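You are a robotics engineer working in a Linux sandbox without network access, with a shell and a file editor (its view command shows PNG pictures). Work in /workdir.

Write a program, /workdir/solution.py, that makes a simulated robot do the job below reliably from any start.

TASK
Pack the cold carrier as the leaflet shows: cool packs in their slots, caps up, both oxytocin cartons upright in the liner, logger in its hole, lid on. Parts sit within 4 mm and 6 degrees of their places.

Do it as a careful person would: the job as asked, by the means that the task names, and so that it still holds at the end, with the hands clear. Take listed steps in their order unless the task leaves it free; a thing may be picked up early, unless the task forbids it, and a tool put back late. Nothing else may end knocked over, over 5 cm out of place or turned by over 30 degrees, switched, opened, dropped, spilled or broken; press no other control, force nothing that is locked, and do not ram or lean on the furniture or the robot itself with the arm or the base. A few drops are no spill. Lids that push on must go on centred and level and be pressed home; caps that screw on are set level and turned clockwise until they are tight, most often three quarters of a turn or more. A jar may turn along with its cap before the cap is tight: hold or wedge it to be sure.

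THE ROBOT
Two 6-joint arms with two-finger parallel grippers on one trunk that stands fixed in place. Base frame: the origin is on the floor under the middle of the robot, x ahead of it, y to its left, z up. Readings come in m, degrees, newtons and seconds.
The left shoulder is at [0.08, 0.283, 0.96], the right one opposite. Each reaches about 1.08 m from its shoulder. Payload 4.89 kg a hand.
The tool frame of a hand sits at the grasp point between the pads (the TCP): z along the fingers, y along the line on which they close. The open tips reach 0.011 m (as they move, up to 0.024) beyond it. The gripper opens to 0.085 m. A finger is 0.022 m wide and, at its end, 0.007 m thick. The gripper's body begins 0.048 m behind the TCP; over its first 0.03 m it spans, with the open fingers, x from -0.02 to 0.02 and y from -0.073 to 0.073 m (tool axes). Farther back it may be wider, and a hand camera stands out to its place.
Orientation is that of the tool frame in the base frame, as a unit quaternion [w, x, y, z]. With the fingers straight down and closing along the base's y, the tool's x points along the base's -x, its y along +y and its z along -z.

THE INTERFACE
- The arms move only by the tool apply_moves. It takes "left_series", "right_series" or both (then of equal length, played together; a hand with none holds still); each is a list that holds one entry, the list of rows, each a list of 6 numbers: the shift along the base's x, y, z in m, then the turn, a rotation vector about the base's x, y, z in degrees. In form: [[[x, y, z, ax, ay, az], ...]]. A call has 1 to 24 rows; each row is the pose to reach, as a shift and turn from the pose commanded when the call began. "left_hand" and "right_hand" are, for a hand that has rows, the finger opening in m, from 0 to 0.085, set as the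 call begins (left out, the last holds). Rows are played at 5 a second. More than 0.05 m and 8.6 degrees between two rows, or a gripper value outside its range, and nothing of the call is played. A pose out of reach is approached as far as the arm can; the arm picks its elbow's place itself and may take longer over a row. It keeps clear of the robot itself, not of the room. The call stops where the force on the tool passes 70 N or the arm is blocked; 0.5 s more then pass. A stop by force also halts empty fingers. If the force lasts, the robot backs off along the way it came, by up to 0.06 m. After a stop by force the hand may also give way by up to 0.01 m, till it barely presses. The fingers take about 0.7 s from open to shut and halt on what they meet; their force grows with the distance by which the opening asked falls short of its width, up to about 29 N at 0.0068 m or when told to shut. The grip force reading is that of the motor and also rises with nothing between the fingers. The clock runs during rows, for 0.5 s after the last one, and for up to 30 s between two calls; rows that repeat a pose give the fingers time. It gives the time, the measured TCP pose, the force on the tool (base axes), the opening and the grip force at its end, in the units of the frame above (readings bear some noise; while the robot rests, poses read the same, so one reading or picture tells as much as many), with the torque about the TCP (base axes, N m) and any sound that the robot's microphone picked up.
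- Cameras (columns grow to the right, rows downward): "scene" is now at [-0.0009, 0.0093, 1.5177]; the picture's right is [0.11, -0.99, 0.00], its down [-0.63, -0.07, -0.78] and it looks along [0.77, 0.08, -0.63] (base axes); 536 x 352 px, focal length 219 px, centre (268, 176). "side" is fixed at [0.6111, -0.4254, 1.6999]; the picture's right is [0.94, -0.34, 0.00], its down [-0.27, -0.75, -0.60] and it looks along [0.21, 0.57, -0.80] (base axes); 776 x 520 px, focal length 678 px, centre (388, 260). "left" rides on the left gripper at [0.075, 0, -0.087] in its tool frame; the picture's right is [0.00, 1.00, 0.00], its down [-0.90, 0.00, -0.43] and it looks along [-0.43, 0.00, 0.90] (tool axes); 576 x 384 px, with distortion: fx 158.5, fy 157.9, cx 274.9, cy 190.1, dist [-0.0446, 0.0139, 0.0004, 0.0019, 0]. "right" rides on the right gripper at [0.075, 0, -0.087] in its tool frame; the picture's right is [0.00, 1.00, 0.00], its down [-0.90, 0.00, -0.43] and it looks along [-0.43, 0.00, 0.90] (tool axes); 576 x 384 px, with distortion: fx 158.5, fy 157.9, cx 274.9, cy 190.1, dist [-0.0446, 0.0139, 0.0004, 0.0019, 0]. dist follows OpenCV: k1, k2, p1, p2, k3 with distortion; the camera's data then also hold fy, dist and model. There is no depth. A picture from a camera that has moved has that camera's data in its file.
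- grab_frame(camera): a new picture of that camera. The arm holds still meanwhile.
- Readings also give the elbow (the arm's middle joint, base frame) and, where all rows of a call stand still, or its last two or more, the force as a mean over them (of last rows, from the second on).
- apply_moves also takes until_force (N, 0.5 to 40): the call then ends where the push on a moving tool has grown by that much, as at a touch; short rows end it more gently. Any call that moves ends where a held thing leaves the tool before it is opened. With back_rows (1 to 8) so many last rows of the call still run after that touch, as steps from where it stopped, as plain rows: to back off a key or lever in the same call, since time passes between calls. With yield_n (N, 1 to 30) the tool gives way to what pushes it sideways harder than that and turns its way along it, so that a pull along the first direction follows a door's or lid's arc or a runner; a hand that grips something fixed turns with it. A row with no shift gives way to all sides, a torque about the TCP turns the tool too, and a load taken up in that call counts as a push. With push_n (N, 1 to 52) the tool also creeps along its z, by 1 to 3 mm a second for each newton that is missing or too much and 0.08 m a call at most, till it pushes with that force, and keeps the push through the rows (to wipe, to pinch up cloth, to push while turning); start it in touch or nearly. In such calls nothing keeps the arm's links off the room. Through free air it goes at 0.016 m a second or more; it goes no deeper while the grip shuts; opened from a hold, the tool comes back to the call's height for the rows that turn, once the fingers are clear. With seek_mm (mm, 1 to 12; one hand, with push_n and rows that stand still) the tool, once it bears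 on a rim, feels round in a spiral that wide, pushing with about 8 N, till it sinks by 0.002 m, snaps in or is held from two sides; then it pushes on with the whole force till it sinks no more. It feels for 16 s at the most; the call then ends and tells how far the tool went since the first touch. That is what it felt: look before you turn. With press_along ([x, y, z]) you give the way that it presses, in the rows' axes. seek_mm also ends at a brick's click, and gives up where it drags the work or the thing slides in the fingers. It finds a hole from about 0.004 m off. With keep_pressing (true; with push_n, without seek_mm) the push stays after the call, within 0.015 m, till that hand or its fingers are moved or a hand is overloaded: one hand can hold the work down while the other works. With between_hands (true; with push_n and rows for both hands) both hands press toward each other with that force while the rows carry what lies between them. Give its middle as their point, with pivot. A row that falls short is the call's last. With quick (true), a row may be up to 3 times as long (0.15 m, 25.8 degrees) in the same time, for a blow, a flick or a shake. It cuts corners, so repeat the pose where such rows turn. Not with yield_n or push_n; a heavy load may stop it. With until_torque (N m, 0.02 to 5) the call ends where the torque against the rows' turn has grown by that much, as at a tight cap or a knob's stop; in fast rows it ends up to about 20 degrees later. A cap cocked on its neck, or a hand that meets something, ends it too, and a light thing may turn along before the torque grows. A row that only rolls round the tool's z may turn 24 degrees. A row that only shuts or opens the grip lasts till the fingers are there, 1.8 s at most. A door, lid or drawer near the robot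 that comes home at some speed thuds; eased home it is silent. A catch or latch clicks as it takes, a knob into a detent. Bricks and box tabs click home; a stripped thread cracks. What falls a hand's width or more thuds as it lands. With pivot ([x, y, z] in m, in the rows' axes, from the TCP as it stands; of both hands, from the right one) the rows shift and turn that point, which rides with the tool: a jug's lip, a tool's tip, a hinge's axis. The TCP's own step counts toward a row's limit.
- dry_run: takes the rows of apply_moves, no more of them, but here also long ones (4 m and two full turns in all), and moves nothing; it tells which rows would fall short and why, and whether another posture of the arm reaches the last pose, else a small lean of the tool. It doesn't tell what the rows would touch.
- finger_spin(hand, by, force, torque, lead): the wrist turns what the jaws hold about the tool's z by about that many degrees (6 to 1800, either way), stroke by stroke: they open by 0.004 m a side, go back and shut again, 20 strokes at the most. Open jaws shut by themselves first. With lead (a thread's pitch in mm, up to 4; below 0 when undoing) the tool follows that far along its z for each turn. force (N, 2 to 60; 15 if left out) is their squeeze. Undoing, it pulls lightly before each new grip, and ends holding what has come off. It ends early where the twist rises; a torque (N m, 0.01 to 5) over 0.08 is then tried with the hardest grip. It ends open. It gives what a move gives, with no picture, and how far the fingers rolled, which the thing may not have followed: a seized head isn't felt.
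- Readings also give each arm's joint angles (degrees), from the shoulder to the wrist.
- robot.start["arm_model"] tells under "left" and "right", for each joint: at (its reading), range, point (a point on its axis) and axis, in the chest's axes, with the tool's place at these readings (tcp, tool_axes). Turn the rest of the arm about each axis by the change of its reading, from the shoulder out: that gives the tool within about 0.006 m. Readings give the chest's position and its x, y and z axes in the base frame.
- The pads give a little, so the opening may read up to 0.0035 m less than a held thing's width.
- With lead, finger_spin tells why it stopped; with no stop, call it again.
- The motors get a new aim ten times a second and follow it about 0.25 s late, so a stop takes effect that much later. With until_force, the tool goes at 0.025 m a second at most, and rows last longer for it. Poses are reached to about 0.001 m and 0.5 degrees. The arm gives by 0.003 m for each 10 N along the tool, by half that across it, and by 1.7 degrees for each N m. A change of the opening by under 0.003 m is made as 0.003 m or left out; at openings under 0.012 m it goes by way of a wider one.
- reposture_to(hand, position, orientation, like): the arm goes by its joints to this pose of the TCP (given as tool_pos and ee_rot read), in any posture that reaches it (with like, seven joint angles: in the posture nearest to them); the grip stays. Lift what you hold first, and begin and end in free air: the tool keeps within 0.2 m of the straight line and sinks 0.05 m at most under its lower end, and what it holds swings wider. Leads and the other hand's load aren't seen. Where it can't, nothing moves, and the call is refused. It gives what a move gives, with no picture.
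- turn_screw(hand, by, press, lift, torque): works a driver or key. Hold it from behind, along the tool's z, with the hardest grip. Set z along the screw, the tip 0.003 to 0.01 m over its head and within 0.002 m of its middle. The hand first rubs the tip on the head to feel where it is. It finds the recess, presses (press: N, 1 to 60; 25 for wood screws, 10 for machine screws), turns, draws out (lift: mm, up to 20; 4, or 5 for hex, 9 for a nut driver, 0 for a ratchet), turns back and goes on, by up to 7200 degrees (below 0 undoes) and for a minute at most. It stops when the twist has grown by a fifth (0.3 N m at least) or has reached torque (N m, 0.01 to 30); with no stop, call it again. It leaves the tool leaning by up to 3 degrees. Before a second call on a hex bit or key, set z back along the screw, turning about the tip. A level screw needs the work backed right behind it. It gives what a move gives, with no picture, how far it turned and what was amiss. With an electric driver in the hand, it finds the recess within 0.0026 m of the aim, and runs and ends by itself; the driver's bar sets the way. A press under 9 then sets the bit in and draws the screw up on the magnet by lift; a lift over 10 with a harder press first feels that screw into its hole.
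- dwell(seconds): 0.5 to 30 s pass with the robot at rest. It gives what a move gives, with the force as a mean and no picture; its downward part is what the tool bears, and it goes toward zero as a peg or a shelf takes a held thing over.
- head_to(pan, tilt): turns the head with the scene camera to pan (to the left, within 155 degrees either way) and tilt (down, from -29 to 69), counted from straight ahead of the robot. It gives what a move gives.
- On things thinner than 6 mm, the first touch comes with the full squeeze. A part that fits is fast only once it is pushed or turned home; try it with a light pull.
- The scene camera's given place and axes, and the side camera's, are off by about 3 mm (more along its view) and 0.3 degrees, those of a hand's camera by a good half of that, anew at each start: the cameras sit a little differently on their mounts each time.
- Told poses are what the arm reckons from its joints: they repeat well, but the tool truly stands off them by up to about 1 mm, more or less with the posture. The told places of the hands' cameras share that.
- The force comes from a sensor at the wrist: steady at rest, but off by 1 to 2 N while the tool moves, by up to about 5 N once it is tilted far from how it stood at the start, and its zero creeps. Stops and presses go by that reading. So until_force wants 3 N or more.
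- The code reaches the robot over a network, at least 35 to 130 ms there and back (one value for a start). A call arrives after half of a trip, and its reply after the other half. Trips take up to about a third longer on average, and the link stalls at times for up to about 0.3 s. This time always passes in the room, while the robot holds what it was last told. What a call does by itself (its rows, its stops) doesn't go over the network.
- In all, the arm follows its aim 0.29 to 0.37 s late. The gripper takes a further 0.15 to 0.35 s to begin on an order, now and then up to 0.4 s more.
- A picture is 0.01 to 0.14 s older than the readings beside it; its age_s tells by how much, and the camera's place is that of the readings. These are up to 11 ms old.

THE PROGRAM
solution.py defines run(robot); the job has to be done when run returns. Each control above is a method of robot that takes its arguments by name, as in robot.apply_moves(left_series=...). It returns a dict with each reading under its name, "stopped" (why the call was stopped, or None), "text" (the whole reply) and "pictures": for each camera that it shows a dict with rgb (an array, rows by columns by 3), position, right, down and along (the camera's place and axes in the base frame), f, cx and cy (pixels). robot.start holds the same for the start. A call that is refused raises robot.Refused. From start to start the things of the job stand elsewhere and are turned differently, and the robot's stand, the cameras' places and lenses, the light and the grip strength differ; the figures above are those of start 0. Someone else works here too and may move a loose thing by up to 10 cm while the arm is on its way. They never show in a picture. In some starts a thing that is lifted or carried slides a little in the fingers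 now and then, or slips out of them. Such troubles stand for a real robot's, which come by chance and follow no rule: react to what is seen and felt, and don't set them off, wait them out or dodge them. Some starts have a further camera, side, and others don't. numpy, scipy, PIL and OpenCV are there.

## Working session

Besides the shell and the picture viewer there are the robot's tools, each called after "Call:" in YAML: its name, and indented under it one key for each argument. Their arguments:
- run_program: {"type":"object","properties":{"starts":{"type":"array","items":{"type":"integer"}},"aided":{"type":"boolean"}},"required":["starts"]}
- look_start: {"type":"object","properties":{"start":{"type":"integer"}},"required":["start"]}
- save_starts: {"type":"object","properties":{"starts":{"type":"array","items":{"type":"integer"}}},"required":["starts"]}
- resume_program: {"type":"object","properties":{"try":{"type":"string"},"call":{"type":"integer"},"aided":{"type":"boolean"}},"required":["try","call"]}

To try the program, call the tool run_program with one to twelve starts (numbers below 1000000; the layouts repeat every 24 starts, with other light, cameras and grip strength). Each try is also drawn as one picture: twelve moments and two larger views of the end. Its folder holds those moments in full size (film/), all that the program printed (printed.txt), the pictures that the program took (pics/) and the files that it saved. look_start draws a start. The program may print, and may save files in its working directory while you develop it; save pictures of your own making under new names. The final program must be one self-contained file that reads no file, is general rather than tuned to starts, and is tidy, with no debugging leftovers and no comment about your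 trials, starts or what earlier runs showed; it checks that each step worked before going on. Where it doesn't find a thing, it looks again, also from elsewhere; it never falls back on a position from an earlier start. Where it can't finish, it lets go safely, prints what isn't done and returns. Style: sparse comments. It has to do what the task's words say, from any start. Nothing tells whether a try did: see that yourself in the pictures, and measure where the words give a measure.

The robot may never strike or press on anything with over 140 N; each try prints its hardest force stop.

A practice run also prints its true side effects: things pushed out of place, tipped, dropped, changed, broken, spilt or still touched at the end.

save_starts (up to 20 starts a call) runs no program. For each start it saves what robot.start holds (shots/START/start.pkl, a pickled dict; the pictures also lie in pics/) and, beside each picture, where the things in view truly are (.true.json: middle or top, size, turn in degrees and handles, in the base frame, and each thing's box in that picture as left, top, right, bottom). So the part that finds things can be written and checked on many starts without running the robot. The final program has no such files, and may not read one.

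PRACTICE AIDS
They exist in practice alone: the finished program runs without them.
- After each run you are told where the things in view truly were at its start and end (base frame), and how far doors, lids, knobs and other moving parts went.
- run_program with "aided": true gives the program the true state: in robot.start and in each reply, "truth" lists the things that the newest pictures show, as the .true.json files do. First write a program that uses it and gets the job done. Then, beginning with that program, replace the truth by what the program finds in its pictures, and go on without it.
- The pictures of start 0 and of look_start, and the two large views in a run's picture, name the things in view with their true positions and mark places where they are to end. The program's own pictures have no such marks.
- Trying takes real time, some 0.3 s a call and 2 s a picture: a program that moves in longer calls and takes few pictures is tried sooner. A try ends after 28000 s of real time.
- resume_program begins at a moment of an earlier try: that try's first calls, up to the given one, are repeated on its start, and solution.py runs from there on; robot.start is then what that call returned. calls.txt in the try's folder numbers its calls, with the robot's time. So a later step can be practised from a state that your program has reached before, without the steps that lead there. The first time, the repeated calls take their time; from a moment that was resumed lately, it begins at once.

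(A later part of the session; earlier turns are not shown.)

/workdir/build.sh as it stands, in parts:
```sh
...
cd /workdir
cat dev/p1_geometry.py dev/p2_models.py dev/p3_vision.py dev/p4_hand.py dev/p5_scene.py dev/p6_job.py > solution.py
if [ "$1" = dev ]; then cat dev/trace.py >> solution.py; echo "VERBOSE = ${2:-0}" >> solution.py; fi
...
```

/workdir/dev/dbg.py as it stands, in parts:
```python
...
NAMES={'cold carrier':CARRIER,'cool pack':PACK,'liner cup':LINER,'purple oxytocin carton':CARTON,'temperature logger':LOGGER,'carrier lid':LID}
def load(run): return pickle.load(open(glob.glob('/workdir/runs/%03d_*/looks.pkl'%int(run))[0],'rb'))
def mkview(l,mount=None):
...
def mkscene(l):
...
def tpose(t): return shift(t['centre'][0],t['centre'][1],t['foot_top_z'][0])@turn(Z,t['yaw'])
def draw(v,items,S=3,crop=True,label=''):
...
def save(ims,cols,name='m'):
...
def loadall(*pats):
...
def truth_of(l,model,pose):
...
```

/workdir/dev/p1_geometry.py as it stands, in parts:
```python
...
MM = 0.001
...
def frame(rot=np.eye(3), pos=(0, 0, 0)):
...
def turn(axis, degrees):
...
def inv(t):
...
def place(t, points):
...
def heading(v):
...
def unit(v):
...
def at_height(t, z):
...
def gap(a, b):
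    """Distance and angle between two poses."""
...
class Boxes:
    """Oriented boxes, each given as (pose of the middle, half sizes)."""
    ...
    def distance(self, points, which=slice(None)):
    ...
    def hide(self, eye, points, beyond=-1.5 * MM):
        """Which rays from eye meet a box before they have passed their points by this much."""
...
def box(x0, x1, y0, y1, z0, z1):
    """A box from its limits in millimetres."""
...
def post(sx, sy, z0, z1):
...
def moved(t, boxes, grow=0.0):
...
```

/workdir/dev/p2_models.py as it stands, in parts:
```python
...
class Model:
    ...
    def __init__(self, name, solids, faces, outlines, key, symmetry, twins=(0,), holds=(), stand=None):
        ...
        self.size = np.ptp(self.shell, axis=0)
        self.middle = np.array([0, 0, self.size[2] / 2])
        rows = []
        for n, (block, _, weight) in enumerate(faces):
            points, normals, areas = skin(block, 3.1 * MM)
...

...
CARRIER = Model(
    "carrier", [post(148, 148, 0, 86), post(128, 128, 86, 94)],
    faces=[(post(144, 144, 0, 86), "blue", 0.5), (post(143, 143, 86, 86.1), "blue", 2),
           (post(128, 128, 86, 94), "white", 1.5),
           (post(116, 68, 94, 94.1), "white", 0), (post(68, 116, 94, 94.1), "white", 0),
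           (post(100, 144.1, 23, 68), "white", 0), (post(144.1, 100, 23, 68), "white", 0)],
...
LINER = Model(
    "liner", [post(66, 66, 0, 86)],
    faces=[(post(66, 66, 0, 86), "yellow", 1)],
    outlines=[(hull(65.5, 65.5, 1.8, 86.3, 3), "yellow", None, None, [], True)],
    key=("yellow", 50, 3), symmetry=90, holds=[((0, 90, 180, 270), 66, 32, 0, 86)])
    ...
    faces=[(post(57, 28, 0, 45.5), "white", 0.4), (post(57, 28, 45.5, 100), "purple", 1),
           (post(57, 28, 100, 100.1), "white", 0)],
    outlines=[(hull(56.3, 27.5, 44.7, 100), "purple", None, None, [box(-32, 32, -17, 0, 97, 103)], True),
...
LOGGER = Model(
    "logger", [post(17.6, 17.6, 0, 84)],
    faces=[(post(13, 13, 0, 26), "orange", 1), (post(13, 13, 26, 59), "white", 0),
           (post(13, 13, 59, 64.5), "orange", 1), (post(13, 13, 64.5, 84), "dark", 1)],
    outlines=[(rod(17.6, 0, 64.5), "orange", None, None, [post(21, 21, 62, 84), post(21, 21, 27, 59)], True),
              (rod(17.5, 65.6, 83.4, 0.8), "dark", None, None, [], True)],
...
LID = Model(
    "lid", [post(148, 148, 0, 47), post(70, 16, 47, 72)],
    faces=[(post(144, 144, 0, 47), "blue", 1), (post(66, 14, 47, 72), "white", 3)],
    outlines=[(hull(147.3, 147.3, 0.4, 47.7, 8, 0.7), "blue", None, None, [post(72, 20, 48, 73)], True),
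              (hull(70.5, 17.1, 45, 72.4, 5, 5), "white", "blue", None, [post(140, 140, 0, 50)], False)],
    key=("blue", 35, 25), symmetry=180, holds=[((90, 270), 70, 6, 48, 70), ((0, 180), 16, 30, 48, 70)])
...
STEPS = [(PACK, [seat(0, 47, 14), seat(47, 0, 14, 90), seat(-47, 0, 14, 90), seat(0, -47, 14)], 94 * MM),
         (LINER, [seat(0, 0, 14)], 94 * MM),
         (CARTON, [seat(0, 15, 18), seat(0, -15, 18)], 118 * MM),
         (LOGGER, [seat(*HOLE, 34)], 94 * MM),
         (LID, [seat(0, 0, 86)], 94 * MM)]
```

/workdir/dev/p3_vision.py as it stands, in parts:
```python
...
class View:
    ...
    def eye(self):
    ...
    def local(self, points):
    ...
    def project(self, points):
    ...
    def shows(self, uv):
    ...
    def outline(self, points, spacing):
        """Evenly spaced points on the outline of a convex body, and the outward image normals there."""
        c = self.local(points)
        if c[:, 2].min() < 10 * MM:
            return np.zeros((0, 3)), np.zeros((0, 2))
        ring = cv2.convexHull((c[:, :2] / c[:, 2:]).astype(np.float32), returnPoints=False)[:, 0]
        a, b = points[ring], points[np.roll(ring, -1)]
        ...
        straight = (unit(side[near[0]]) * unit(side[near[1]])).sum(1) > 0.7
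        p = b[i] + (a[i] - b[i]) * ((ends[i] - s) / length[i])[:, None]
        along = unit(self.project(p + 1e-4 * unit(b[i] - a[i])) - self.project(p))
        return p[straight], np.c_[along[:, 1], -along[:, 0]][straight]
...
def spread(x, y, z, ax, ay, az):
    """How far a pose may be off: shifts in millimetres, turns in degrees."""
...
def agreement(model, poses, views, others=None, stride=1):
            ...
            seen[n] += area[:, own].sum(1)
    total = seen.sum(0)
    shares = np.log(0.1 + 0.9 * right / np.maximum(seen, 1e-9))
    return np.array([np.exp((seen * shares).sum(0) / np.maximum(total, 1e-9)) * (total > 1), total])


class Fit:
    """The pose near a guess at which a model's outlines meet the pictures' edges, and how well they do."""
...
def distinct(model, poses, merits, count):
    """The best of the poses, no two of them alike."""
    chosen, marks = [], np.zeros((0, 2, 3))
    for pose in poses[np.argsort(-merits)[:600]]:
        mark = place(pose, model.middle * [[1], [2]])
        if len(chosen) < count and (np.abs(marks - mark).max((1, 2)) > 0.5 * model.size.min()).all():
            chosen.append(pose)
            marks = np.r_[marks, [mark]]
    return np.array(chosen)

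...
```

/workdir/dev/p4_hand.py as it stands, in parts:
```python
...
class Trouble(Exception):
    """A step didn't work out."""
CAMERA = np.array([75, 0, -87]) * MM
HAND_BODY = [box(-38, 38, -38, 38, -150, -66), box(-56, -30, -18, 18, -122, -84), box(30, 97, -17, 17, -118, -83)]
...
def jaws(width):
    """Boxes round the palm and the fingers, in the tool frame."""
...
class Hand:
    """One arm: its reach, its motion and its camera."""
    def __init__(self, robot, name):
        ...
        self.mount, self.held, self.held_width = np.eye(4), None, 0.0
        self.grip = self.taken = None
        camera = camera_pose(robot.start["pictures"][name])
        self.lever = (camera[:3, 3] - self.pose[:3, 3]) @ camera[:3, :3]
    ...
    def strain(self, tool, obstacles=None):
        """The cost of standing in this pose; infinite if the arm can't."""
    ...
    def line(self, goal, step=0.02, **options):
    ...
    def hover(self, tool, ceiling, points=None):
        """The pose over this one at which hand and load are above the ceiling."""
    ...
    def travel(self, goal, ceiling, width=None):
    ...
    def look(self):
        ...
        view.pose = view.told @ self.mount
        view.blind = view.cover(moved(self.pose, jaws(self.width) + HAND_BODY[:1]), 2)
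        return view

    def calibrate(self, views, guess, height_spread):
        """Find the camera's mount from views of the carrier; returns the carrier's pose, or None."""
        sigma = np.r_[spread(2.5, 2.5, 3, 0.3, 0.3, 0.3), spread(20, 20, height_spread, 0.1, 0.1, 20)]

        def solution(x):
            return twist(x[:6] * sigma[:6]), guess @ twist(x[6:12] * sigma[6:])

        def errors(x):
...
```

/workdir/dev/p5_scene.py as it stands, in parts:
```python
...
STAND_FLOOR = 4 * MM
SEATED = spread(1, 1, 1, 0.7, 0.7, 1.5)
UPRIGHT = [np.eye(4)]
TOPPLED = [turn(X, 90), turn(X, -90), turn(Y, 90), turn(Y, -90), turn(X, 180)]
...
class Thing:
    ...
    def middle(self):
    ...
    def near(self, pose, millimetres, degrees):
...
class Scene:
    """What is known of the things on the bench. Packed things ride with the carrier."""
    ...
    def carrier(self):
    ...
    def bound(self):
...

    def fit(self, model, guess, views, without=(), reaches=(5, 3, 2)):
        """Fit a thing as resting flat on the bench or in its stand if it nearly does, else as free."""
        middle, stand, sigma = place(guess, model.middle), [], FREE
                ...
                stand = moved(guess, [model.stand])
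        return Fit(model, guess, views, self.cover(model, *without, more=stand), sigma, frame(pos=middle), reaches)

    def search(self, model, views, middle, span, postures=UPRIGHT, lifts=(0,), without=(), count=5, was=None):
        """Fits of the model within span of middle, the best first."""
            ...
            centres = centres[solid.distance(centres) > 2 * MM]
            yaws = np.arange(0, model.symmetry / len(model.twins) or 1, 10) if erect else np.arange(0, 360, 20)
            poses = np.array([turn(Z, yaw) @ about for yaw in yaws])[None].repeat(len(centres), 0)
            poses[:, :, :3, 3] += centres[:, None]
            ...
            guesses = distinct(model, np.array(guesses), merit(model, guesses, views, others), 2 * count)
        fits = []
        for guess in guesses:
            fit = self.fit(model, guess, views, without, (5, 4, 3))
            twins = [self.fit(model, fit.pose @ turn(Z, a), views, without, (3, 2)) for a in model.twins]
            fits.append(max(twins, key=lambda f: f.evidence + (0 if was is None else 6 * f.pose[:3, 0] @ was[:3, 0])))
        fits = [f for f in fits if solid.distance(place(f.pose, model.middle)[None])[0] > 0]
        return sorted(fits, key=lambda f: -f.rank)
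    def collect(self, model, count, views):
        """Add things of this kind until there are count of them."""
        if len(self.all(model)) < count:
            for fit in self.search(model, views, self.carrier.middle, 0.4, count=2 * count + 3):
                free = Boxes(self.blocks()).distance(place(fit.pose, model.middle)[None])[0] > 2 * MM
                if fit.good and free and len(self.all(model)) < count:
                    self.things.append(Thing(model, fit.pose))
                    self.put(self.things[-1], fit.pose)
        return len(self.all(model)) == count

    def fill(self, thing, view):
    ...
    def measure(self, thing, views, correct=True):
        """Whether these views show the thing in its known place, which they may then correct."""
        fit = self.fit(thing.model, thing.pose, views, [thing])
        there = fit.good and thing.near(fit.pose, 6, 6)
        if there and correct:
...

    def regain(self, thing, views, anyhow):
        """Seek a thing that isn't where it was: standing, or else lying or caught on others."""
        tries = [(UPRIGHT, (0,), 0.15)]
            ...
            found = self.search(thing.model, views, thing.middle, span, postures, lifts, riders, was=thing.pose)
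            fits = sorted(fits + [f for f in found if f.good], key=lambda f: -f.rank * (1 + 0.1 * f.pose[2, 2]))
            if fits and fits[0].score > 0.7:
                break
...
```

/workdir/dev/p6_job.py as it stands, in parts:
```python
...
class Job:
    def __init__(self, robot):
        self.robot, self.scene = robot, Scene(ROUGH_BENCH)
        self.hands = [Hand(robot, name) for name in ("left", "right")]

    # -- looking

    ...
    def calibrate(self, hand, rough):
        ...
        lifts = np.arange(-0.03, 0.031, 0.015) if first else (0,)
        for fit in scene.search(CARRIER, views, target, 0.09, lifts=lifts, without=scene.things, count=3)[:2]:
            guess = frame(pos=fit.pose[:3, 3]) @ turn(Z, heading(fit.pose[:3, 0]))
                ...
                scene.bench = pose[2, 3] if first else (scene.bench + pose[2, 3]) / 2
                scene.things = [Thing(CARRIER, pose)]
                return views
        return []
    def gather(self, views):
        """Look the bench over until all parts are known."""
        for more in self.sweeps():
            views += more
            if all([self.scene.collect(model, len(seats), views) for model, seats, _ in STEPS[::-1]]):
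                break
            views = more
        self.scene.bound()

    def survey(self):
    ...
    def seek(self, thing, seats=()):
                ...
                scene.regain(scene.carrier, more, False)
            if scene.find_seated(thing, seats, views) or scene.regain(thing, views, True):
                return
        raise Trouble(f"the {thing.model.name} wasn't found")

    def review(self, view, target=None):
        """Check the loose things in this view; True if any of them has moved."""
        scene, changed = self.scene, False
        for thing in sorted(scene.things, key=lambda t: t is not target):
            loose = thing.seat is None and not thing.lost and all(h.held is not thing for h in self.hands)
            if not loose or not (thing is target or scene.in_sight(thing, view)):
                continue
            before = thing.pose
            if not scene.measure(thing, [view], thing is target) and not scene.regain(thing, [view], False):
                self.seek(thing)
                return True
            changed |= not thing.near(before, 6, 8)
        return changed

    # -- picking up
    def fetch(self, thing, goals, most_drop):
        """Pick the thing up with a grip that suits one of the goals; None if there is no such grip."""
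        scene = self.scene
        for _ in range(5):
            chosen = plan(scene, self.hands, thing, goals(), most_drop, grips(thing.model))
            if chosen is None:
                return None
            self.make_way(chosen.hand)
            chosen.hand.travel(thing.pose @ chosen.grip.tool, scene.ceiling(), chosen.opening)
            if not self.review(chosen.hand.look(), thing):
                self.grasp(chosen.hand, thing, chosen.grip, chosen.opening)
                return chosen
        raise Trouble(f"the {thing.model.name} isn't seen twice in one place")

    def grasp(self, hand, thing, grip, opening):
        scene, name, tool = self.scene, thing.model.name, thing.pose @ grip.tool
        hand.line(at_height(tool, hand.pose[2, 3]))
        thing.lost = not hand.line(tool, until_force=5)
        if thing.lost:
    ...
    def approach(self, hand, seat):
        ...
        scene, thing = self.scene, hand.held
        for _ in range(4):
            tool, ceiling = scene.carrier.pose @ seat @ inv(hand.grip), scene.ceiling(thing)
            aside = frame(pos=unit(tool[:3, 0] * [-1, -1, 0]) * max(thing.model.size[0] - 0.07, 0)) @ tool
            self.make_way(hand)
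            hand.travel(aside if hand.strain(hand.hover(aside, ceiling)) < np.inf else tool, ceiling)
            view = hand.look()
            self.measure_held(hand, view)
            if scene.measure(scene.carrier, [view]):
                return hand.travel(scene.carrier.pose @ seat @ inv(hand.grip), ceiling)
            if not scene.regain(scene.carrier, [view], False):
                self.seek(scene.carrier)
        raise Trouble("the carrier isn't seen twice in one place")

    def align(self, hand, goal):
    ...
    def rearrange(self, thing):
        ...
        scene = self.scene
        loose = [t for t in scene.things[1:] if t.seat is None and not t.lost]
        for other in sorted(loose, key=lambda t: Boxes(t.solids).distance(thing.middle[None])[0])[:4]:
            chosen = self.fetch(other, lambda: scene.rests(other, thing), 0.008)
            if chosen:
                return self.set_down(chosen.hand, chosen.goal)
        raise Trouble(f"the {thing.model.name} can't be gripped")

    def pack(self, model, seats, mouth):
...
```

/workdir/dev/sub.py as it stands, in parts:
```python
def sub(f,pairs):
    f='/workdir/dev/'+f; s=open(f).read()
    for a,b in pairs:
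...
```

```bash
cd /workdir && cp -r dev dev_bak_014 && cat > /tmp/e.py <<'E'
import sys; sys.path.insert(0,'/workdir/dev')
from sub import sub
sub('p2_models.py',[
('''        self.middle = np.array([0, 0, self.size[2] / 2])
''','''        self.middle = np.array([0, 0, self.size[2] / 2])
        self.corners = np.array([(x, y, 2) for x in (-1, 1) for y in (-1, 1)]) * self.size / 2
'''),
('''           (post(57, 28, 100, 100.1), "white", 0)],''','''           (post(57, 28, 100, 100.1), "purple", 0.5), (box(-28.5, 28.5, -14, 0, 100, 100.2), "white", 0.5)],'''),
])
sub('p3_vision.py',[
('''        c = self.local(points)
        if c[:, 2].min() < 10 * MM:
            return np.zeros((0, 3)), np.zeros((0, 2))
''','''        depth = self.local(points)[:, 2:] - 40 * MM
        front = depth[:, 0] > 0
        if not front.any():
            return np.zeros((0, 3)), np.zeros((0, 2))
        a, share = points[front, None], depth[front, None] / (depth[front, None] - depth[~front])
        points = np.vstack([points[front], (a + (points[~front] - a) * share).reshape(-1, 3)])
        c = self.local(points)
'''),
('''        p = b[i] + (a[i] - b[i]) * ((ends[i] - s) / length[i])[:, None]
''','''        back = (ends[i] - s) / length[i]
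        back /= back + (1 - back) * (c[ring, 2] / c[np.roll(ring, -1), 2])[i]
        p = b[i] + (a[i] - b[i]) * back[:, None]
'''),
('''    total = seen.sum(0)
    shares = np.log(0.1 + 0.9 * right / np.maximum(seen, 1e-9))
    return np.array([np.exp((seen * shares).sum(0) / np.maximum(total, 1e-9)) * (total > 1), total])
''','''    shares = np.log(0.1 + 0.9 * right / np.maximum(seen, 1e-9))
    return np.array([np.exp(((seen * shares).sum(0) - 4) / (seen.sum(0) + 10)), seen.sum(0)])
'''),
('''    chosen, marks = [], np.zeros((0, 2, 3))
    for pose in poses[np.argsort(-merits)[:600]]:
        mark = place(pose, model.middle * [[1], [2]])
        if len(chosen) < count and (np.abs(marks - mark).max((1, 2)) > 0.5 * model.size.min()).all():
            chosen.append(pose)
            marks = np.r_[marks, [mark]]
''','''    chosen, marks, least = [], np.zeros((0, 4, 1, 3)), np.clip(0.5 * model.size.min(), 14 * MM, 25 * MM)
    for pose in poses[np.argsort(-merits)[:900]]:
        mark = place(pose, model.corners)
        if len(chosen) < count and (np.linalg.norm(marks - mark, axis=3).min(2).max(1) > least).all():
            chosen.append(pose)
            marks = np.r_[marks, mark[None, :, None]]
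'''),
])
sub('p5_scene.py',[
('''            yaws = np.arange(0, model.symmetry / len(model.twins) or 1, 10) if erect else np.arange(0, 360, 20)
''','''            yaws = np.arange(0, 90 if model is CARRIER else model.symmetry or 1, 10) if erect else range(0, 360, 20)
'''),
('''        """Add things of this kind until there are count of them."""
        if len(self.all(model)) < count:
            for fit in self.search(model, views, self.carrier.middle, 0.4, count=2 * count + 3):
                free = Boxes(self.blocks()).distance(place(fit.pose, model.middle)[None])[0] > 2 * MM
                if fit.good and free and len(self.all(model)) < count:
                    self.things.append(Thing(model, fit.pose))
                    self.put(self.things[-1], fit.pose)
        return len(self.all(model)) == count
''','''        """Add the things of this kind that the views show, up to count in all."""
        if len(self.all(model)) < count:
            for fit in self.search(model, views, self.carrier.middle, 0.4, count=2 * count + 3):
                free = Boxes(self.blocks()).distance(place(fit.pose, model.middle)[None])[0] > 2 * MM
                if fit.good and free and len(self.all(model)) < count:
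                    self.things.append(Thing(model, fit.pose))
                    self.put(self.things[-1], fit.pose)
        return len(self.all(model)) == count
'''),
])
E
python /tmp/e.py; cat > dev/tcal.py <<'E'
exec(open('/workdir/dev/dbg.py').read())
rng=np.random.default_rng(1)
for pat in sys.argv[1:]:
  for f in sorted(glob.glob('/workdir/runs/%s*/looks.pkl'%pat)):
    L=pickle.load(open(f,'rb'))
    ls=[l for l in L[:5] if l['hand']=='left' and not l['things']]
    views=[mkview(l,np.eye(4)) for l in ls]
    t=[t for t in ls[-1]['truth'] if NAMES.get(t['name']) is CARRIER][0]; tp=tpose(t); out=[]
    for k in range(3):
      sc=Scene(0.85); target=place(tp,0.08*Z)+rng.normal(size=3)*0.015
      if k==0: target=place(ls[2]['tool'],0.2*unit(Z-0.2*X)+CAMERA)
      h=Hand.__new__(Hand); t0=time.time(); res='FAIL'
      for v in views: v.pose=v.told
      for n,fit in enumerate(sc.search(CARRIER, views, target, 0.09, lifts=np.arange(-0.03, 0.031, 0.015), without=[], count=4)[:2]):
        guess = frame(pos=fit.pose[:3, 3]) @ turn(Z, heading(fit.pose[:3, 0]))
        p=h.calibrate(views,guess,10)
        if p is not None: res='%d %.1fmm %.1fdeg %.1fs'%(n,gap(p,tp)[0]*1e3,gap(p,tp)[1],time.time()-t0); break
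      out.append(res)
    print(f.split('/')[-2],out,flush=True)
E
(python dev/tcal.py 014 > /tmp/c1.txt &  python dev/tcal.py 013 012 > /tmp/c2.txt; wait); cat /tmp/c1.txt /tmp/c2.txt
```

```text
014_start12 ['0 0.6mm 0.6deg 2.5s', '0 0.6mm 0.6deg 2.5s', '0 0.6mm 0.6deg 2.4s']
014_start13 ['0 1.1mm 0.1deg 2.7s', '0 1.1mm 0.1deg 2.7s', '0 1.1mm 0.1deg 2.6s']
014_start14 ['0 0.4mm 0.1deg 2.5s', '0 0.4mm 0.1deg 2.6s', '0 0.4mm 0.1deg 2.7s']
014_start15 ['0 0.8mm 0.2deg 2.7s', '0 0.8mm 0.2deg 2.7s', '0 0.8mm 0.2deg 2.8s']
014_start16 ['0 0.9mm 0.1deg 2.6s', '0 0.9mm 0.1deg 2.5s', '0 0.9mm 0.1deg 2.4s']
014_start17 ['0 1.2mm 0.3deg 2.4s', '0 1.2mm 0.3deg 2.4s', '0 1.2mm 0.3deg 2.7s']
014_start18 ['0 0.6mm 0.1deg 2.6s', '0 0.6mm 90.1deg 2.6s', '0 0.6mm 0.1deg 2.3s']
014_start19 ['0 0.9mm 0.6deg 2.7s', '0 0.9mm 0.6deg 2.4s', '0 0.9mm 0.6deg 2.4s']
014_start5 ['0 0.6mm 0.3deg 2.6s', '0 0.6mm 0.3deg 2.8s', '0 0.6mm 0.3deg 2.8s']
014_start6 ['0 0.6mm 0.1deg 2.6s', '0 0.6mm 0.1deg 2.8s', '0 0.6mm 0.1deg 2.8s']
014_start7 ['0 0.7mm 0.5deg 2.7s', '0 0.7mm 0.5deg 2.5s', '0 0.7mm 0.5deg 2.5s']
014_start9 ['0 1.3mm 0.2deg 3.6s', '0 1.3mm 0.2deg 2.3s', '0 1.3mm 0.2deg 2.4s']
013_start10 ['0 0.7mm 0.5deg 2.6s', '0 0.7mm 0.5deg 2.7s', '0 0.7mm 0.5deg 2.6s']
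013_start11 ['0 0.5mm 0.2deg 2.6s', '0 0.5mm 0.2deg 2.6s', '0 0.5mm 0.2deg 2.7s']
013_start4 ['0 0.7mm 0.6deg 2.4s', '0 0.7mm 0.6deg 2.7s', '0 0.7mm 0.6deg 2.7s']
013_start5 ['0 0.6mm 0.1deg 2.7s', '0 0.6mm 0.1deg 2.6s', '0 0.6mm 0.1deg 2.7s']
013_start6 ['0 0.6mm 0.1deg 2.7s', '0 0.6mm 0.1deg 2.6s', '0 0.6mm 0.1deg 2.6s']
013_start7 ['0 0.7mm 0.5deg 2.6s', '0 0.7mm 0.5deg 2.5s', '0 0.7mm 0.5deg 2.8s']
013_start8 ['0 1.2mm 0.2deg 2.5s', '0 1.1mm 0.2deg 2.6s', '0 1.2mm 0.2deg 2.3s']
013_start9 ['0 0.9mm 0.2deg 2.9s', '0 0.9mm 0.2deg 2.9s', '0 0.9mm 0.2deg 2.5s']
012_start0 ['0 0.7mm 0.2deg 2.9s', '0 0.7mm 0.2deg 2.7s', '0 0.7mm 0.2deg 2.7s']
012_start1 ['0 0.9mm 0.2deg 2.6s', '0 0.9mm 0.2deg 2.7s', '0 0.9mm 0.2deg 2.5s']
012_start2 ['0 1.6mm 0.2deg 2.5s', '0 1.6mm 0.2deg 2.4s', '0 1.6mm 0.2deg 2.4s']
012_start3 ['0 0.7mm 0.1deg 3.1s', '0 0.7mm 0.1deg 2.9s', '0 0.7mm 0.1deg 2.5s']
```

```bash
cd /workdir && cat > /tmp/e.py <<'E'
import sys; sys.path.insert(0,'/workdir/dev')
from sub import sub
sub('p5_scene.py',[
('''        fits = []
        for guess in guesses:
            fit = self.fit(model, guess, views, without, (5, 4, 3))
            twins = [self.fit(model, fit.pose @ turn(Z, a), views, without, (3, 2)) for a in model.twins]
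            fits.append(max(twins, key=lambda f: f.evidence + (0 if was is None else 6 * f.pose[:3, 0] @ was[:3, 0])))
''','''        rough = [self.fit(model, guess, views, without, (5, 4, 3)) for guess in guesses]
        fits = [self.best_twin(model, fit.pose, views, without, was) for fit in rough]
'''),
('''    def search(self, model, views, middle''','''    def best_twin(self, model, pose, views, without, was=None):
        """Of the turns with the same outline, the one whose marks are seen, or else that nearest to how it was."""
        fits = [self.fit(model, pose @ turn(Z, a), views, without, (3, 2)) for a in model.twins]
        return max(fits, key=lambda f: f.evidence + (0 if was is None else 6 * f.pose[:3, 0] @ was[:3, 0]))

    def search(self, model, views, middle'''),
])
sub('p6_job.py',[
('''without=scene.things, count=3)[:2]:''','''without=scene.things, count=4)[:2]:'''),
('''                scene.things = [Thing(CARRIER, pose)]
''','''                scene.things = [Thing(CARRIER, scene.best_twin(CARRIER, pose, views, scene.things).pose)]
'''),
])
E
python /tmp/e.py; cat > dev/tcol.py <<'E'
exec(open('/workdir/dev/dbg.py').read())
for pat in sys.argv[1:]:
  for f in sorted(glob.glob('/workdir/runs/%s*/looks.pkl'%pat)):
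    L=pickle.load(open(f,'rb'))
    first=next(i for i,l in enumerate(L) if l['things'])
    n=next(i for i,l in enumerate(L) if l['things'] and l['hand']=='right'); 
    k=n
    while k<len(L) and np.allclose(L[k]['mount'],np.eye(4)): k+=1
    mounts={l['hand']:l['mount'] for l in L[:k+8]}
    ls=L[max(first-5,0):k+4]
    views=[mkview(l,mounts[l['hand']]) for l in ls]
    sc=mkscene(ls[-1]); truth={}
    for l in ls:
        for t in l['truth']: truth[(t['name'],tuple(np.round(t['centre'],2)))]=t
    t0=time.time(); out=[]
    for r in range(2):
        ok=[sc.collect(m,len(s),views) for m,s,_ in STEPS[::-1]]
        out.append([m.name for (m,s,_),o in zip(STEPS[::-1],ok) if not o])
    errs=[]
    for t in sc.things[1:]:
        tr=truth_of(dict(truth=list(truth.values())),t.model,t.pose)
        if tr is None: errs.append((t.model.name,'FALSE',t.middle)); continue
        sym=t.model.symmetry or 1; dy=(heading(t.pose[:3,0])-tr['yaw']+sym/2)%sym-sym/2
        e=np.linalg.norm(t.middle-tr['centre'])*1e3
        if e>2.5 or abs(dy)>2: errs.append((t.model.name,round(e,1),round(dy)))
    print(f.split('/')[-2],len(views),'%.0fs'%(time.time()-t0),out,errs,flush=True)
E
(python dev/tcol.py 014 > /tmp/c1.txt 2>&1 &  python dev/tcol.py 013 012 > /tmp/c2.txt 2>&1; wait); cat /tmp/c1.txt /tmp/c2.txt
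```

```text
014_start12 14 17s [['cool pack'], []] [('carton', np.float64(2.5), 0)]
014_start13 14 12s [[], []] []
014_start14 14 21s [['carton', 'cool pack'], []] []
014_start15 14 12s [[], []] [('lid', np.float64(2.8), 0), ('carton', np.float64(3.1), 5)]
014_start16 14 16s [['cool pack'], []] [('carton', np.float64(6.7), 17)]
014_start17 14 15s [['cool pack'], []] [('carton', np.float64(3.5), 1), ('carton', np.float64(1.6), 2)]
014_start18 14 15s [['cool pack'], []] []
014_start19 14 15s [['carton'], []] [('lid', np.float64(3.0), 0)]
014_start5 14 13s [[], []] []
014_start6 14 12s [[], []] [('carton', np.float64(1.2), -3)]
014_start7 14 11s [[], []] [('carton', np.float64(1.3), -3)]
014_start9 14 14s [['cool pack'], []] []
013_start10 14 16s [['cool pack'], []] [('carton', np.float64(2.9), 1), ('carton', np.float64(2.8), -4)]
013_start11 14 12s [[], []] []
013_start4 14 12s [[], []] [('carton', np.float64(2.9), 0)]
013_start5 14 13s [[], []] []
013_start6 14 21s [['lid', 'logger', 'liner', 'cool pack'], ['lid', 'logger', 'liner']] [('carton', np.float64(4.3), 0)]
013_start7 14 11s [[], []] [('carton', np.float64(1.3), -3)]
013_start8 14 12s [[], []] [('lid', np.float64(2.5), 0), ('carton', np.float64(3.4), 0)]
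013_start9 14 15s [['cool pack'], []] []
012_start0 14 13s [[], []] [('carton', np.float64(4.4), 0)]
012_start1 14 11s [[], []] [('logger', np.float64(2.6), 0)]
012_start2 14 12s [[], []] [('lid', np.float64(3.9), 1), ('logger', np.float64(3.8), 0)]
012_start3 14 16s [['cool pack'], []] [('carton', np.float64(3.0), -1)]
```

```bash
cd /workdir && head -12 runs/013_start6/trace.txt | cut -c1-160; python - <<'E'
s=open('/workdir/dev/tcol.py').read()
s=s.replace("    errs=[]\n","    for t in sc.things[1:]:\n        f_=sc.best_twin(t.model,sc.fit(t.model,t.pose,views,[t]).pose,views,[t]); sc.put(t,f_.pose)\n    errs=[]\n")
s=s.replace("if e>2.5 or abs(dy)>2: errs.append((t.model.name,round(e,1),round(dy)))","if e>2 or abs(dy)>2: errs.append((t.model.name,str(np.round((t.middle-tr['centre'])*1e3,1)),round(dy)))")
open('/workdir/dev/tcol.py','w').write(s)
E
(python dev/tcol.py 014 > /tmp/c1.txt 2>&1 &  python dev/tcol.py 013 012 > /tmp/c2.txt 2>&1; wait); cat /tmp/c1.txt /tmp/c2.txt
```

```text
   22 #13 calib left [-1.3 -0.1  1.8] [-0.08, 0.14, 0.43] ('0.8499', 'err [ 0.4  0.3 -0.1] yaw -0.0 tilt 0.1/0')
   50 #25 calib right [1.2 1.  1.3] [0.15, 0.18, -0.13] None
   74 #37 calib right [1.2 2.2 2.8] [-0.48, 0.02, -0.15] None
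   97 #48 calib right [-1.6 -0.5  2.8] [-0.02, 0.24, 0.16] None
  123 #61 calib right [1.8 3.1 4.9] [-0.65, -0.01, -0.22] None
  146 #72 calib right [-0.7 11.5  5. ] [0.92, 0.54, 0.24] None
  172 #85 calib right [-2.4 11.7  2.1] [0.7, 1.03, 0.46] None
  196 #96 calib right [-1.6 11.7  4.3] [0.93, 0.86, 0.34] None
  202 #97 end
014_start12 14 17s [['cool pack'], []] [('lid', '[-1.  -1.6  1. ]', -1), ('carton', '[-0.7  0.3  2.5]', 0), ('carton', '[-0.5  0.4  2.1]', 0), ('cool pack', '[ 0.  -0.   0.2]', -3)]
014_start13 14 13s [[], []] [('carton', '[ 2.  -1.2  0. ]', 1), ('liner', '[ 0.3 -1.2 -1.7]', 1)]
014_start14 14 20s [['carton', 'cool pack'], []] [('lid', '[ 0.8 -1.2 -1.6]', 0)]
014_start15 14 13s [[], []] [('lid', '[ 2.2 -1.3 -1.1]', 0)]
014_start16 14 17s [['cool pack'], []] []
014_start17 14 17s [['cool pack'], []] [('carton', '[-1.2  1.9  3. ]', 0)]
014_start18 14 17s [['cool pack'], []] []
014_start19 14 17s [['carton'], []] [('lid', '[ 1.3 -0.9 -2.5]', 0)]
014_start5 14 14s [[], []] [('carton', '[-0.7  0.6  2. ]', 0)]
014_start6 14 13s [[], []] []
014_start7 14 13s [[], []] [('logger', '[-0.7 -0.8 -1.9]', 0)]
014_start9 14 17s [['cool pack'], []] [('carton', '[ 0.9 -0.8 -1.7]', 0)]
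013_start10 14 17s [['cool pack'], []] [('carton', '[ 2.5 -0.9 -0.9]', 0), ('carton', '[-2.2  1.1 -1.4]', -4), ('cool pack', '[ 1.  -0.3 -0.1]', -2)]
013_start11 14 13s [[], []] [('logger', '[-2.3  0.7 -0.4]', 0)]
013_start4 14 13s [[], []] [('carton', '[-1.8  1.4  3.2]', 0)]
013_start5 14 14s [[], []] []
013_start6 14 22s [['lid', 'logger', 'liner', 'cool pack'], ['lid', 'logger', 'liner']] [('carton', '[-0.1 -2.4  0.1]', -1), ('carton', '[2.6 3.1 1.4]', 0), ('cool pack', '[-0.8  2.2 -0. ]', 0)]
013_start7 14 13s [[], []] []
013_start8 14 14s [[], []] [('lid', '[ 0.8 -1.6 -1.8]', 0), ('carton', '[-1.1  1.7  2.7]', 0)]
013_start9 14 17s [['cool pack'], []] []
012_start0 14 14s [[], []] [('carton', '[-2.1  2.3  3. ]', 0), ('carton', '[ 2.6 -0.4 -1.3]', 0)]
012_start1 14 13s [[], []] [('logger', '[-2.5  0.7  0.3]', 0), ('carton', '[-0.8  1.9  0.7]', 0)]
012_start2 14 15s [[], []] [('lid', '[ 1.1  0.4 -3.7]', 1), ('logger', '[-0.8  0.9 -3.1]', 0), ('carton', '[ 1.5 -1.7 -0.8]', -1), ('cool pack', '[-1.5  0.6 -1.4]', 0)]
012_start3 14 18s [['cool pack'], []] []
```

```bash
cd /workdir && grep -h "TRUE MOVE" runs/01[234]*/trace.txt | cut -c1-150 | head -20; cat > /tmp/a.py <<'E'
import pickle,glob,numpy as np,json
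for f in sorted(glob.glob('/workdir/runs/01[234]*/looks.pkl')):
    L=pickle.load(open(f,'rb')); s=int(f.split('start')[1].split('/')[0])
    known=[]
    for g in glob.glob('/workdir/shots/%d/pics/*.true.json'%s):
        j=json.load(open(g)); j=j if isinstance(j,list) else j.get('things',j)
        for t in j: known.append((t['name'],np.array(t['centre'])))
    out=[]
    for l in L:
        for t in l['truth']:
            if not any(k in t['name'] for k in ('carrier','pack','liner','carton','logger')): continue
            c=np.array(t['centre'])
            if t['foot_top_z'][0]>0.856: continue
            if not any(n==t['name'] and np.linalg.norm(c-p)<0.005 for n,p in known):
                known.append((t['name'],c)); out.append((l['call'],t['name'],t['centre'],t['tilt']))
    print(f.split('/')[-2],out[:4])
E
python /tmp/a.py
```

```text
  340 #166    TRUE MOVE liner cup [0.737, 0.087, 0.935] [0.738, 0.086, 0.907] 0
  446 #226    TRUE MOVE temperature logger [0.695, 0.032, 0.939] [0.695, 0.032, 0.926] 0
  222 #121    TRUE MOVE liner cup [0.757, 0.058, 0.934] [0.757, 0.058, 0.907] 0
  328 #183    TRUE MOVE temperature logger [0.712, 0.003, 0.939] [0.714, 0.004, 0.926] 0
  222 #126    TRUE MOVE liner cup [0.748, 0.096, 0.934] [0.748, 0.095, 0.907] 0
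  323 #183    TRUE MOVE temperature logger [0.714, 0.034, 0.942] [0.715, 0.035, 0.926] 0
  371 #166    TRUE MOVE liner cup [0.76, 0.054, 0.933] [0.76, 0.054, 0.907] 0
  235 #126    TRUE MOVE liner cup [0.759, 0.079, 0.936] [0.758, 0.081, 0.907] 0
  338 #181    TRUE MOVE temperature logger [0.712, 0.029, 0.936] [0.712, 0.03, 0.926] 0
  230 #121    TRUE MOVE liner cup [0.753, 0.065, 0.934] [0.753, 0.064, 0.907] 0
  334 #178    TRUE MOVE temperature logger [0.709, 0.011, 0.943] [0.711, 0.012, 0.926] 0
  243 #127    TRUE MOVE liner cup [0.741, 0.05, 0.936] [0.74, 0.05, 0.907] 0
  351 #187    TRUE MOVE temperature logger [0.693, -0.001, 0.942] [0.695, -0.001, 0.926] 0
  232 #124    TRUE MOVE liner cup [0.74, 0.061, 0.932] [0.74, 0.061, 0.907] 0
  223 #120    TRUE MOVE liner cup [0.747, 0.086, 0.933] [0.747, 0.086, 0.907] 0
  322 #178    TRUE MOVE temperature logger [0.7, 0.035, 0.942] [0.701, 0.035, 0.926] 0
  235 #119    TRUE MOVE liner cup [0.758, 0.057, 0.935] [0.758, 0.057, 0.907] 0
  338 #172    TRUE MOVE temperature logger [0.706, 0.012, 0.942] [0.706, 0.012, 0.926] 0
012_start0 [(5, 'logger stand', [0.919, 0.125, 0.861], 0)]
012_start1 [(5, 'logger stand', [0.951, 0.152, 0.861], 0)]
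012_start2 [(5, 'logger stand', [0.938, 0.118, 0.861], 0)]
012_start3 [(5, 'logger stand', [0.887, 0.152, 0.861], 0), (5, 'cool pack stand', [0.878, 0.251, 0.862], 0)]
013_start10 [(5, 'logger stand', [0.929, 0.071, 0.861], 0)]
013_start11 [(5, 'logger stand', [0.984, 0.169, 0.861], 0)]
013_start4 [(5, 'cool pack stand', [0.798, 0.234, 0.862], 0), (5, 'logger stand', [0.974, 0.13, 0.861], 0)]
013_start5 [(5, 'cool pack stand', [0.772, 0.225, 0.862], 0), (5, 'logger stand', [0.919, 0.232, 0.861], 0)]
013_start6 [(5, 'cool pack stand', [0.762, 0.247, 0.862], 0), (5, 'logger stand', [0.911, 0.189, 0.861], 0)]
013_start7 [(5, 'logger stand', [0.882, 0.108, 0.861], 0), (130, 'liner cup', [0.708, -0.066, 0.893], 0)]
013_start8 [(5, 'cool pack stand', [0.821, 0.242, 0.862], 0), (5, 'logger stand', [0.904, 0.106, 0.861], 0)]
013_start9 [(5, 'logger stand', [0.977, 0.088, 0.861], 0)]
014_start12 [(5, 'cool pack stand', [0.819, 0.254, 0.862], 0), (5, 'logger stand', [0.902, 0.132, 0.861], 0), (275, 'temperature logger', [0.78, -0.048, 0.892], 0), (313, 'temperature logger', [0.771, -0.119, 0.892], 0)]
014_start13 [(5, 'logger stand', [0.953, 0.093, 0.861], 0), (113, 'liner cup', [0.739, -0.08, 0.893], 0), (168, 'purple oxytocin carton', [0.81, -0.073, 0.9], 0), (355, 'carrier lid', [0.832, -0.126, 0.886], 0)]
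014_start14 [(274, 'carrier lid', [0.924, -0.065, 0.886], 0)]
014_start15 [(5, 'logger stand', [0.956, 0.138, 0.861], 0)]
014_start16 [(5, 'logger stand', [0.925, 0.115, 0.861], 0), (189, 'carrier lid', [0.922, -0.066, 0.886], 0)]
014_start17 [(5, 'logger stand', [0.964, 0.046, 0.861], 0)]
014_start18 [(5, 'logger stand', [0.93, 0.176, 0.861], 0), (243, 'carrier lid', [0.927, -0.012, 0.886], 0)]
014_start19 [(5, 'logger stand', [0.941, 0.111, 0.861], 0)]
014_start5 [(5, 'cool pack stand', [0.772, 0.225, 0.862], 0), (5, 'logger stand', [0.919, 0.232, 0.861], 0)]
014_start6 [(5, 'cool pack stand', [0.762, 0.247, 0.862], 0), (5, 'logger stand', [0.911, 0.189, 0.861], 0)]
014_start7 [(5, 'logger stand', [0.882, 0.108, 0.861], 0)]
014_start9 [(5, 'logger stand', [0.977, 0.088, 0.861], 0)]
```

```bash
cd /workdir && cat > /tmp/e.py <<'E'
import sys; sys.path.insert(0,'/workdir/dev')
from sub import sub
sub('p4_hand.py',[
('''        self.grip = self.taken = None
''','''        self.grip = self.taken = self.view = self.viewed_from = None
'''),
('''        view.blind = view.cover(moved(self.pose, jaws(self.width) + HAND_BODY[:1]), 2)
        return view
''','''        view.blind = view.cover(moved(self.pose, jaws(self.width) + HAND_BODY[:1]), 2)
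        self.view, self.viewed_from = view, self.pose
        return view

    def would_see(self, tool, points):
        """Which of the points would show from this pose, past the held thing."""
        points = place(self.viewed_from @ inv(tool), points)
        load = Boxes(moved(self.viewed_from @ self.grip, self.held.model.solids, 3 * MM))
        return self.view.shows(self.view.project(points)) & ~load.hide(self.view.eye, points)
'''),
])
sub('p5_scene.py',[
('''    def fit(self, model, guess, views, without=(), reaches=(5, 3, 2)):
''','''    def fit(self, model, guess, views, without=(), reaches=(5, 3, 2), doubt=np.inf):
'''),
('''        return Fit(model, guess, views, self.cover(model, *without, more=stand), sigma, frame(pos=middle), reaches)
''','''        others = self.cover(model, *without, more=stand)
        return Fit(model, guess, views, others, np.minimum(sigma, doubt), frame(pos=middle), reaches)
'''),
('''        fit = self.fit(thing.model, thing.pose, views, [thing])
''','''        fit = self.fit(thing.model, thing.pose, views, [thing], doubt=KNOWN)
'''),
('''SEATED = spread(1, 1, 1, 0.7, 0.7, 1.5)
''','''KNOWN, SEATED = spread(2, 2, 2, 2, 2, 2), spread(1, 1, 1, 0.7, 0.7, 1.5)
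'''),
('''            fits = sorted(fits + [f for f in found if f.good], key=lambda f: -f.rank * (1 + 0.1 * f.pose[2, 2]))
''','''            fits += [f for f in found if f.good and (len(lifts) == 1 or self.plausible(thing, f, riders))]
            fits.sort(key=lambda f: -f.rank * (1 + 0.1 * f.pose[2, 2]))
'''),
('''    def regain(self, thing, views, anyhow):
''','''    def plausible(self, thing, fit, without):
        """Whether a fit off the bench is clear enough, and leaves room for the other things."""
        others = Boxes([b for t in self.things if t not in without and t.model not in (CARRIER, LINER)
                        for b in t.solids])
        return fit.score > (0.5 if others.distance(place(fit.pose, thing.model.shell)).min() > -5 * MM else 0.7)

    def regain(self, thing, views, anyhow):
'''),
])
sub('p6_job.py',[
('''        self.hands = [Hand(robot, name) for name in ("left", "right")]
''','''        self.hands = [Hand(robot, name) for name in ("left", "right")]
        self.just_found, self.cleared = set(), set()
'''),
('''        for more in self.sweeps():
            views += more
            if all([self.scene.collect(model, len(seats), views) for model, seats, _ in STEPS[::-1]]):
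                break
            views = more
        self.scene.bound()
''','''        scene = self.scene
        for more in self.sweeps():
            views += more
            if any(all([scene.collect(model, len(seats), views) for model, seats, _ in STEPS[::-1]])
                   for _ in range(2)):
                break
            views = more
        for thing in scene.things[1:]:
            if thing.seat is None and not thing.lost:
                fit = scene.fit(thing.model, thing.pose, views, [thing])
                fit = scene.best_twin(thing.model, fit.pose, views, [thing], thing.pose)
                if fit.good:
                    scene.put(thing, fit.pose)
        scene.bound()
'''),
('''            if scene.find_seated(thing, seats, views) or scene.regain(thing, views, True):
                return
''','''            if scene.find_seated(thing, seats, views) or scene.regain(thing, views, True):
                return self.just_found.add(thing)
'''),
('''    def review(self, view, target=None):
        """Check the loose things in this view; True if any of them has moved."""
        scene, changed = self.scene, False
        for thing in sorted(scene.things, key=lambda t: t is not target):
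            loose = thing.seat is None and not thing.lost and all(h.held is not thing for h in self.hands)
            if not loose or not (thing is target or scene.in_sight(thing, view)):
                continue
            before = thing.pose
            if not scene.measure(thing, [view], thing is target) and not scene.regain(thing, [view], False):
                self.seek(thing)
                return True
            changed |= not thing.near(before, 6, 8)
        return changed
''','''    def has_moved(self, thing, view, needed):
        """Whether this view calls for a new plan; a thing that is needed has to be seen in its place."""
        scene, before = self.scene, thing.pose
        if scene.measure(thing, [view], needed) or scene.regain(thing, [view], False):
            return not thing.near(before, 6, 8)
        if thing in self.just_found or not needed and scene.fill(thing, view) > 0.4:
            return False
        self.seek(thing)
        return True

    def review(self, view, target=None):
        """Check the loose things in this view; True if any of them has moved."""
        changed = False
        for thing in sorted(self.scene.things, key=lambda t: t is not target):
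            loose = thing.seat is None and not thing.lost and all(h.held is not thing for h in self.hands)
            if loose and (thing is target or self.scene.in_sight(thing, view)):
                changed |= self.has_moved(thing, view, thing is target)
        return changed
'''),
('''        hand.line(at_height(tool, hand.pose[2, 3]))
''','''        self.just_found.clear()
        hand.line(at_height(tool, hand.pose[2, 3]))
'''),
('''        for _ in range(4):
            tool, ceiling = scene.carrier.pose @ seat @ inv(hand.grip), scene.ceiling(thing)
            aside = frame(pos=unit(tool[:3, 0] * [-1, -1, 0]) * max(thing.model.size[0] - 0.07, 0)) @ tool
            self.make_way(hand)
            hand.travel(aside if hand.strain(hand.hover(aside, ceiling)) < np.inf else tool, ceiling)
            view = hand.look()
            self.measure_held(hand, view)
            if scene.measure(scene.carrier, [view]):
                return hand.travel(scene.carrier.pose @ seat @ inv(hand.grip), ceiling)
            if not scene.regain(scene.carrier, [view], False):
                self.seek(scene.carrier)
''','''        for _ in range(4):
            ceiling = scene.ceiling(thing)
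            over = hand.hover(scene.carrier.pose @ seat @ inv(hand.grip), ceiling)
            corners = place(scene.carrier.pose, np.vstack([CARRIER.corners * (k, 1.7 - k, 1) for k in (0.7, 1)]))
            aside = [frame(pos=unit(over[:3, 0] * [-1, -1, 0]) * d) @ over for d in np.arange(0.02, 0.11, 0.02)]
            lookouts = [over] + [tool for tool in aside if hand.strain(tool) < np.inf]
            self.make_way(hand)
            hand.travel(max(lookouts, key=lambda tool: min(hand.would_see(tool, corners).sum(), 4)), ceiling)
            view = hand.look()
            self.measure_held(hand, view)
            if not self.has_moved(scene.carrier, view, True):
                return hand.travel(scene.carrier.pose @ seat @ inv(hand.grip), ceiling)
'''),
('''        loose = [t for t in scene.things[1:] if t.seat is None and not t.lost]
        for other in sorted(loose, key=lambda t: Boxes(t.solids).distance(thing.middle[None])[0])[:4]:
            chosen = self.fetch(other, lambda: scene.rests(other, thing), 0.008)
            if chosen:
                return self.set_down(chosen.hand, chosen.goal)
        raise Trouble(f"the {thing.model.name} can't be gripped")
''','''        apart = {t: Boxes(t.solids).distance(place(thing.pose, thing.model.shell)).min()
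                 for t in scene.things[1:] if t.seat is None and not t.lost}
        for other in sorted(apart, key=apart.get):
            if other is thing or apart[other] < 0.08 and (thing, other) not in self.cleared:
                chosen = self.fetch(other, lambda: scene.rests(other, thing), 0.008)
                if chosen:
                    self.set_down(chosen.hand, chosen.goal)
                    return self.cleared.add((thing, other))
        thing.lost = True
        raise Trouble(f"the {thing.model.name} can't be gripped")
'''),
])
E
python /tmp/e.py; cat > dev/tseat.py <<'E'
# find_seated on recorded looks: true and false cases
exec(open('/workdir/dev/dbg.py').read())
for pat in sys.argv[1:]:
  for f in sorted(glob.glob('/workdir/runs/%s*/looks.pkl'%pat)):
    L=pickle.load(open(f,'rb')); out=[]; done=set()
    for i,l in enumerate(L[1:260],1):
        p=L[i-1]
        if p['held'] is None or l['held'] is not None or p['hand']!=l['hand']: continue
        sc=mkscene(l); th=sc.things[p['held']]
        if th.pose[2,3]>0.95 and th.model is not LID or np.linalg.norm(th.middle[:2]-sc.carrier.middle[:2])>0.08 or p['held'] in done: continue
        done.add(p['held'])
        v=mkview(l); sc.measure(sc.carrier,[v])
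        seats=sc.free(th.model,[s for m,s,_ in STEPS if m is th.model][0])
        r=sc.find_seated(th,seats,[v]); seat,proud=sc.seat_under(th,seats)
        others=[s for s in seats if s is not seat]
        tr=truth_of(l,th.model,th.pose)
        msg='' if r and proud<0.003 and tr else '%s#%d %s %.1f %s'%(th.model.name,l['call'],r,proud*1e3,tr and tr['centre'])
        if r and others:
            th.seat=inv(sc.carrier.pose)@th.pose; t2=Thing(th.model,th.pose); t2.lost=True; sc.things.append(t2)
            if sc.find_seated(t2,others,[v]): msg+=' FALSE-SEAT %s#%d'%(th.model.name,l['call'])
        if msg: out.append(msg)
    print(f.split('/')[-2],len(done),out,flush=True)
E
(python dev/tseat.py 014 > /tmp/c1.txt 2>&1 &  python dev/tseat.py 013 012 > /tmp/c2.txt 2>&1; wait); cat /tmp/c1.txt /tmp/c2.txt
```

```text
014_start12 7 []
014_start13 9 []
014_start14 9 []
014_start15 9 []
014_start16 7 []
014_start17 9 []
014_start18 8 ['logger#213 False 14.0 None']
014_start19 4 []
014_start5 9 []
014_start6 9 []
014_start7 9 []
014_start9 9 ['lid#206 True inf [0.759, 0.058, 0.972] FALSE-SEAT lid#206']
013_start10 8 []
013_start11 9 []
013_start4 8 []
013_start5 7 []
013_start6 0 []
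013_start7 4 []
013_start8 9 []
013_start9 8 []
012_start0 8 ['logger#228 True 3.2 [0.695, 0.032, 0.926]']
012_start1 9 []
012_start2 9 []
012_start3 7 []
```

```bash
cd /workdir && tail -8 runs/014_start9/trace.txt | cut -c1-200; cat > /tmp/a.py <<'E'
exec(open('/workdir/dev/dbg.py').read())
L=loadall('014_start9','014_start18','012_start0')
ims=[]
for run,call,model in (('014_start9',206,LID),('014_start18',213,LOGGER),('012_start0',228,LOGGER)):
    l=min(L[run],key=lambda l:abs(l['call']-call)); v=mkview(l); sc=mkscene(l); th=sc.all(model)[0]
    c0=sc.carrier.pose; print(sc.measure(sc.carrier,[v]),(sc.carrier.pose-c0)[:3,3]*1e3)
    seats=[s for m,s,_ in STEPS if m is th.model][0]
    sc.find_seated(th,seats,[v]); print((inv(sc.carrier.pose@seats[0])@th.pose)[:3,3]*1e3)
    p=sc.carrier.pose@seats[0]
    ims.append(draw(v,[(model,p,sc.cover(model,th))],3 if model is LID else 10))
save(ims,3)
E
python /tmp/a.py
```

```text
  424 #203 release lid [-0.4 -2.1 86.9]
  428 #206   measure carrier d 0.23 fill 0.89 sup 0.91 n 42 err [ 8.8 -8.2  0.3] yaw 0.6 tilt 0.0/0
  428 #206 seated lid True 1.2s [-0.2 -2.7 85.4] fill 0.95 sup 0.75 n 151 err [ 0.4 -0.1 -1. ] yaw 0.3 tilt 0.8/0
  438 #209    STOP left stopped in row 11 (left hand): the force on the tool changed by as much as was asked; the commanded pose now lies on the row's line, as far along as t F [0.7, 0.1, 2.1] w 0.0 z
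  444 #212 pressed
  444 #213   measure carrier d 0.25 fill 0.00 sup 0.00 n 0 BAD err [ 3.7 -0.5  0.2] yaw 0.7 tilt 0.0/0
  444 #213 seated lid True 0.3s [ 0.1 -2.2 87.2] fill 0.98 sup 1.00 n 181 err [ 0.5 -0.7  0.7] yaw 0.3 tilt 0.4/0
  447 #214 end
True [5.73 0.84 0.64]
[ 0.92 -8.19 -1.  ]
True [ 0.35 -0.01  0.16]
[-0.5  -0.39 14.02]
True [ 0.59  0.56 -0.77]
[ 1.34 -0.65  3.24]
```

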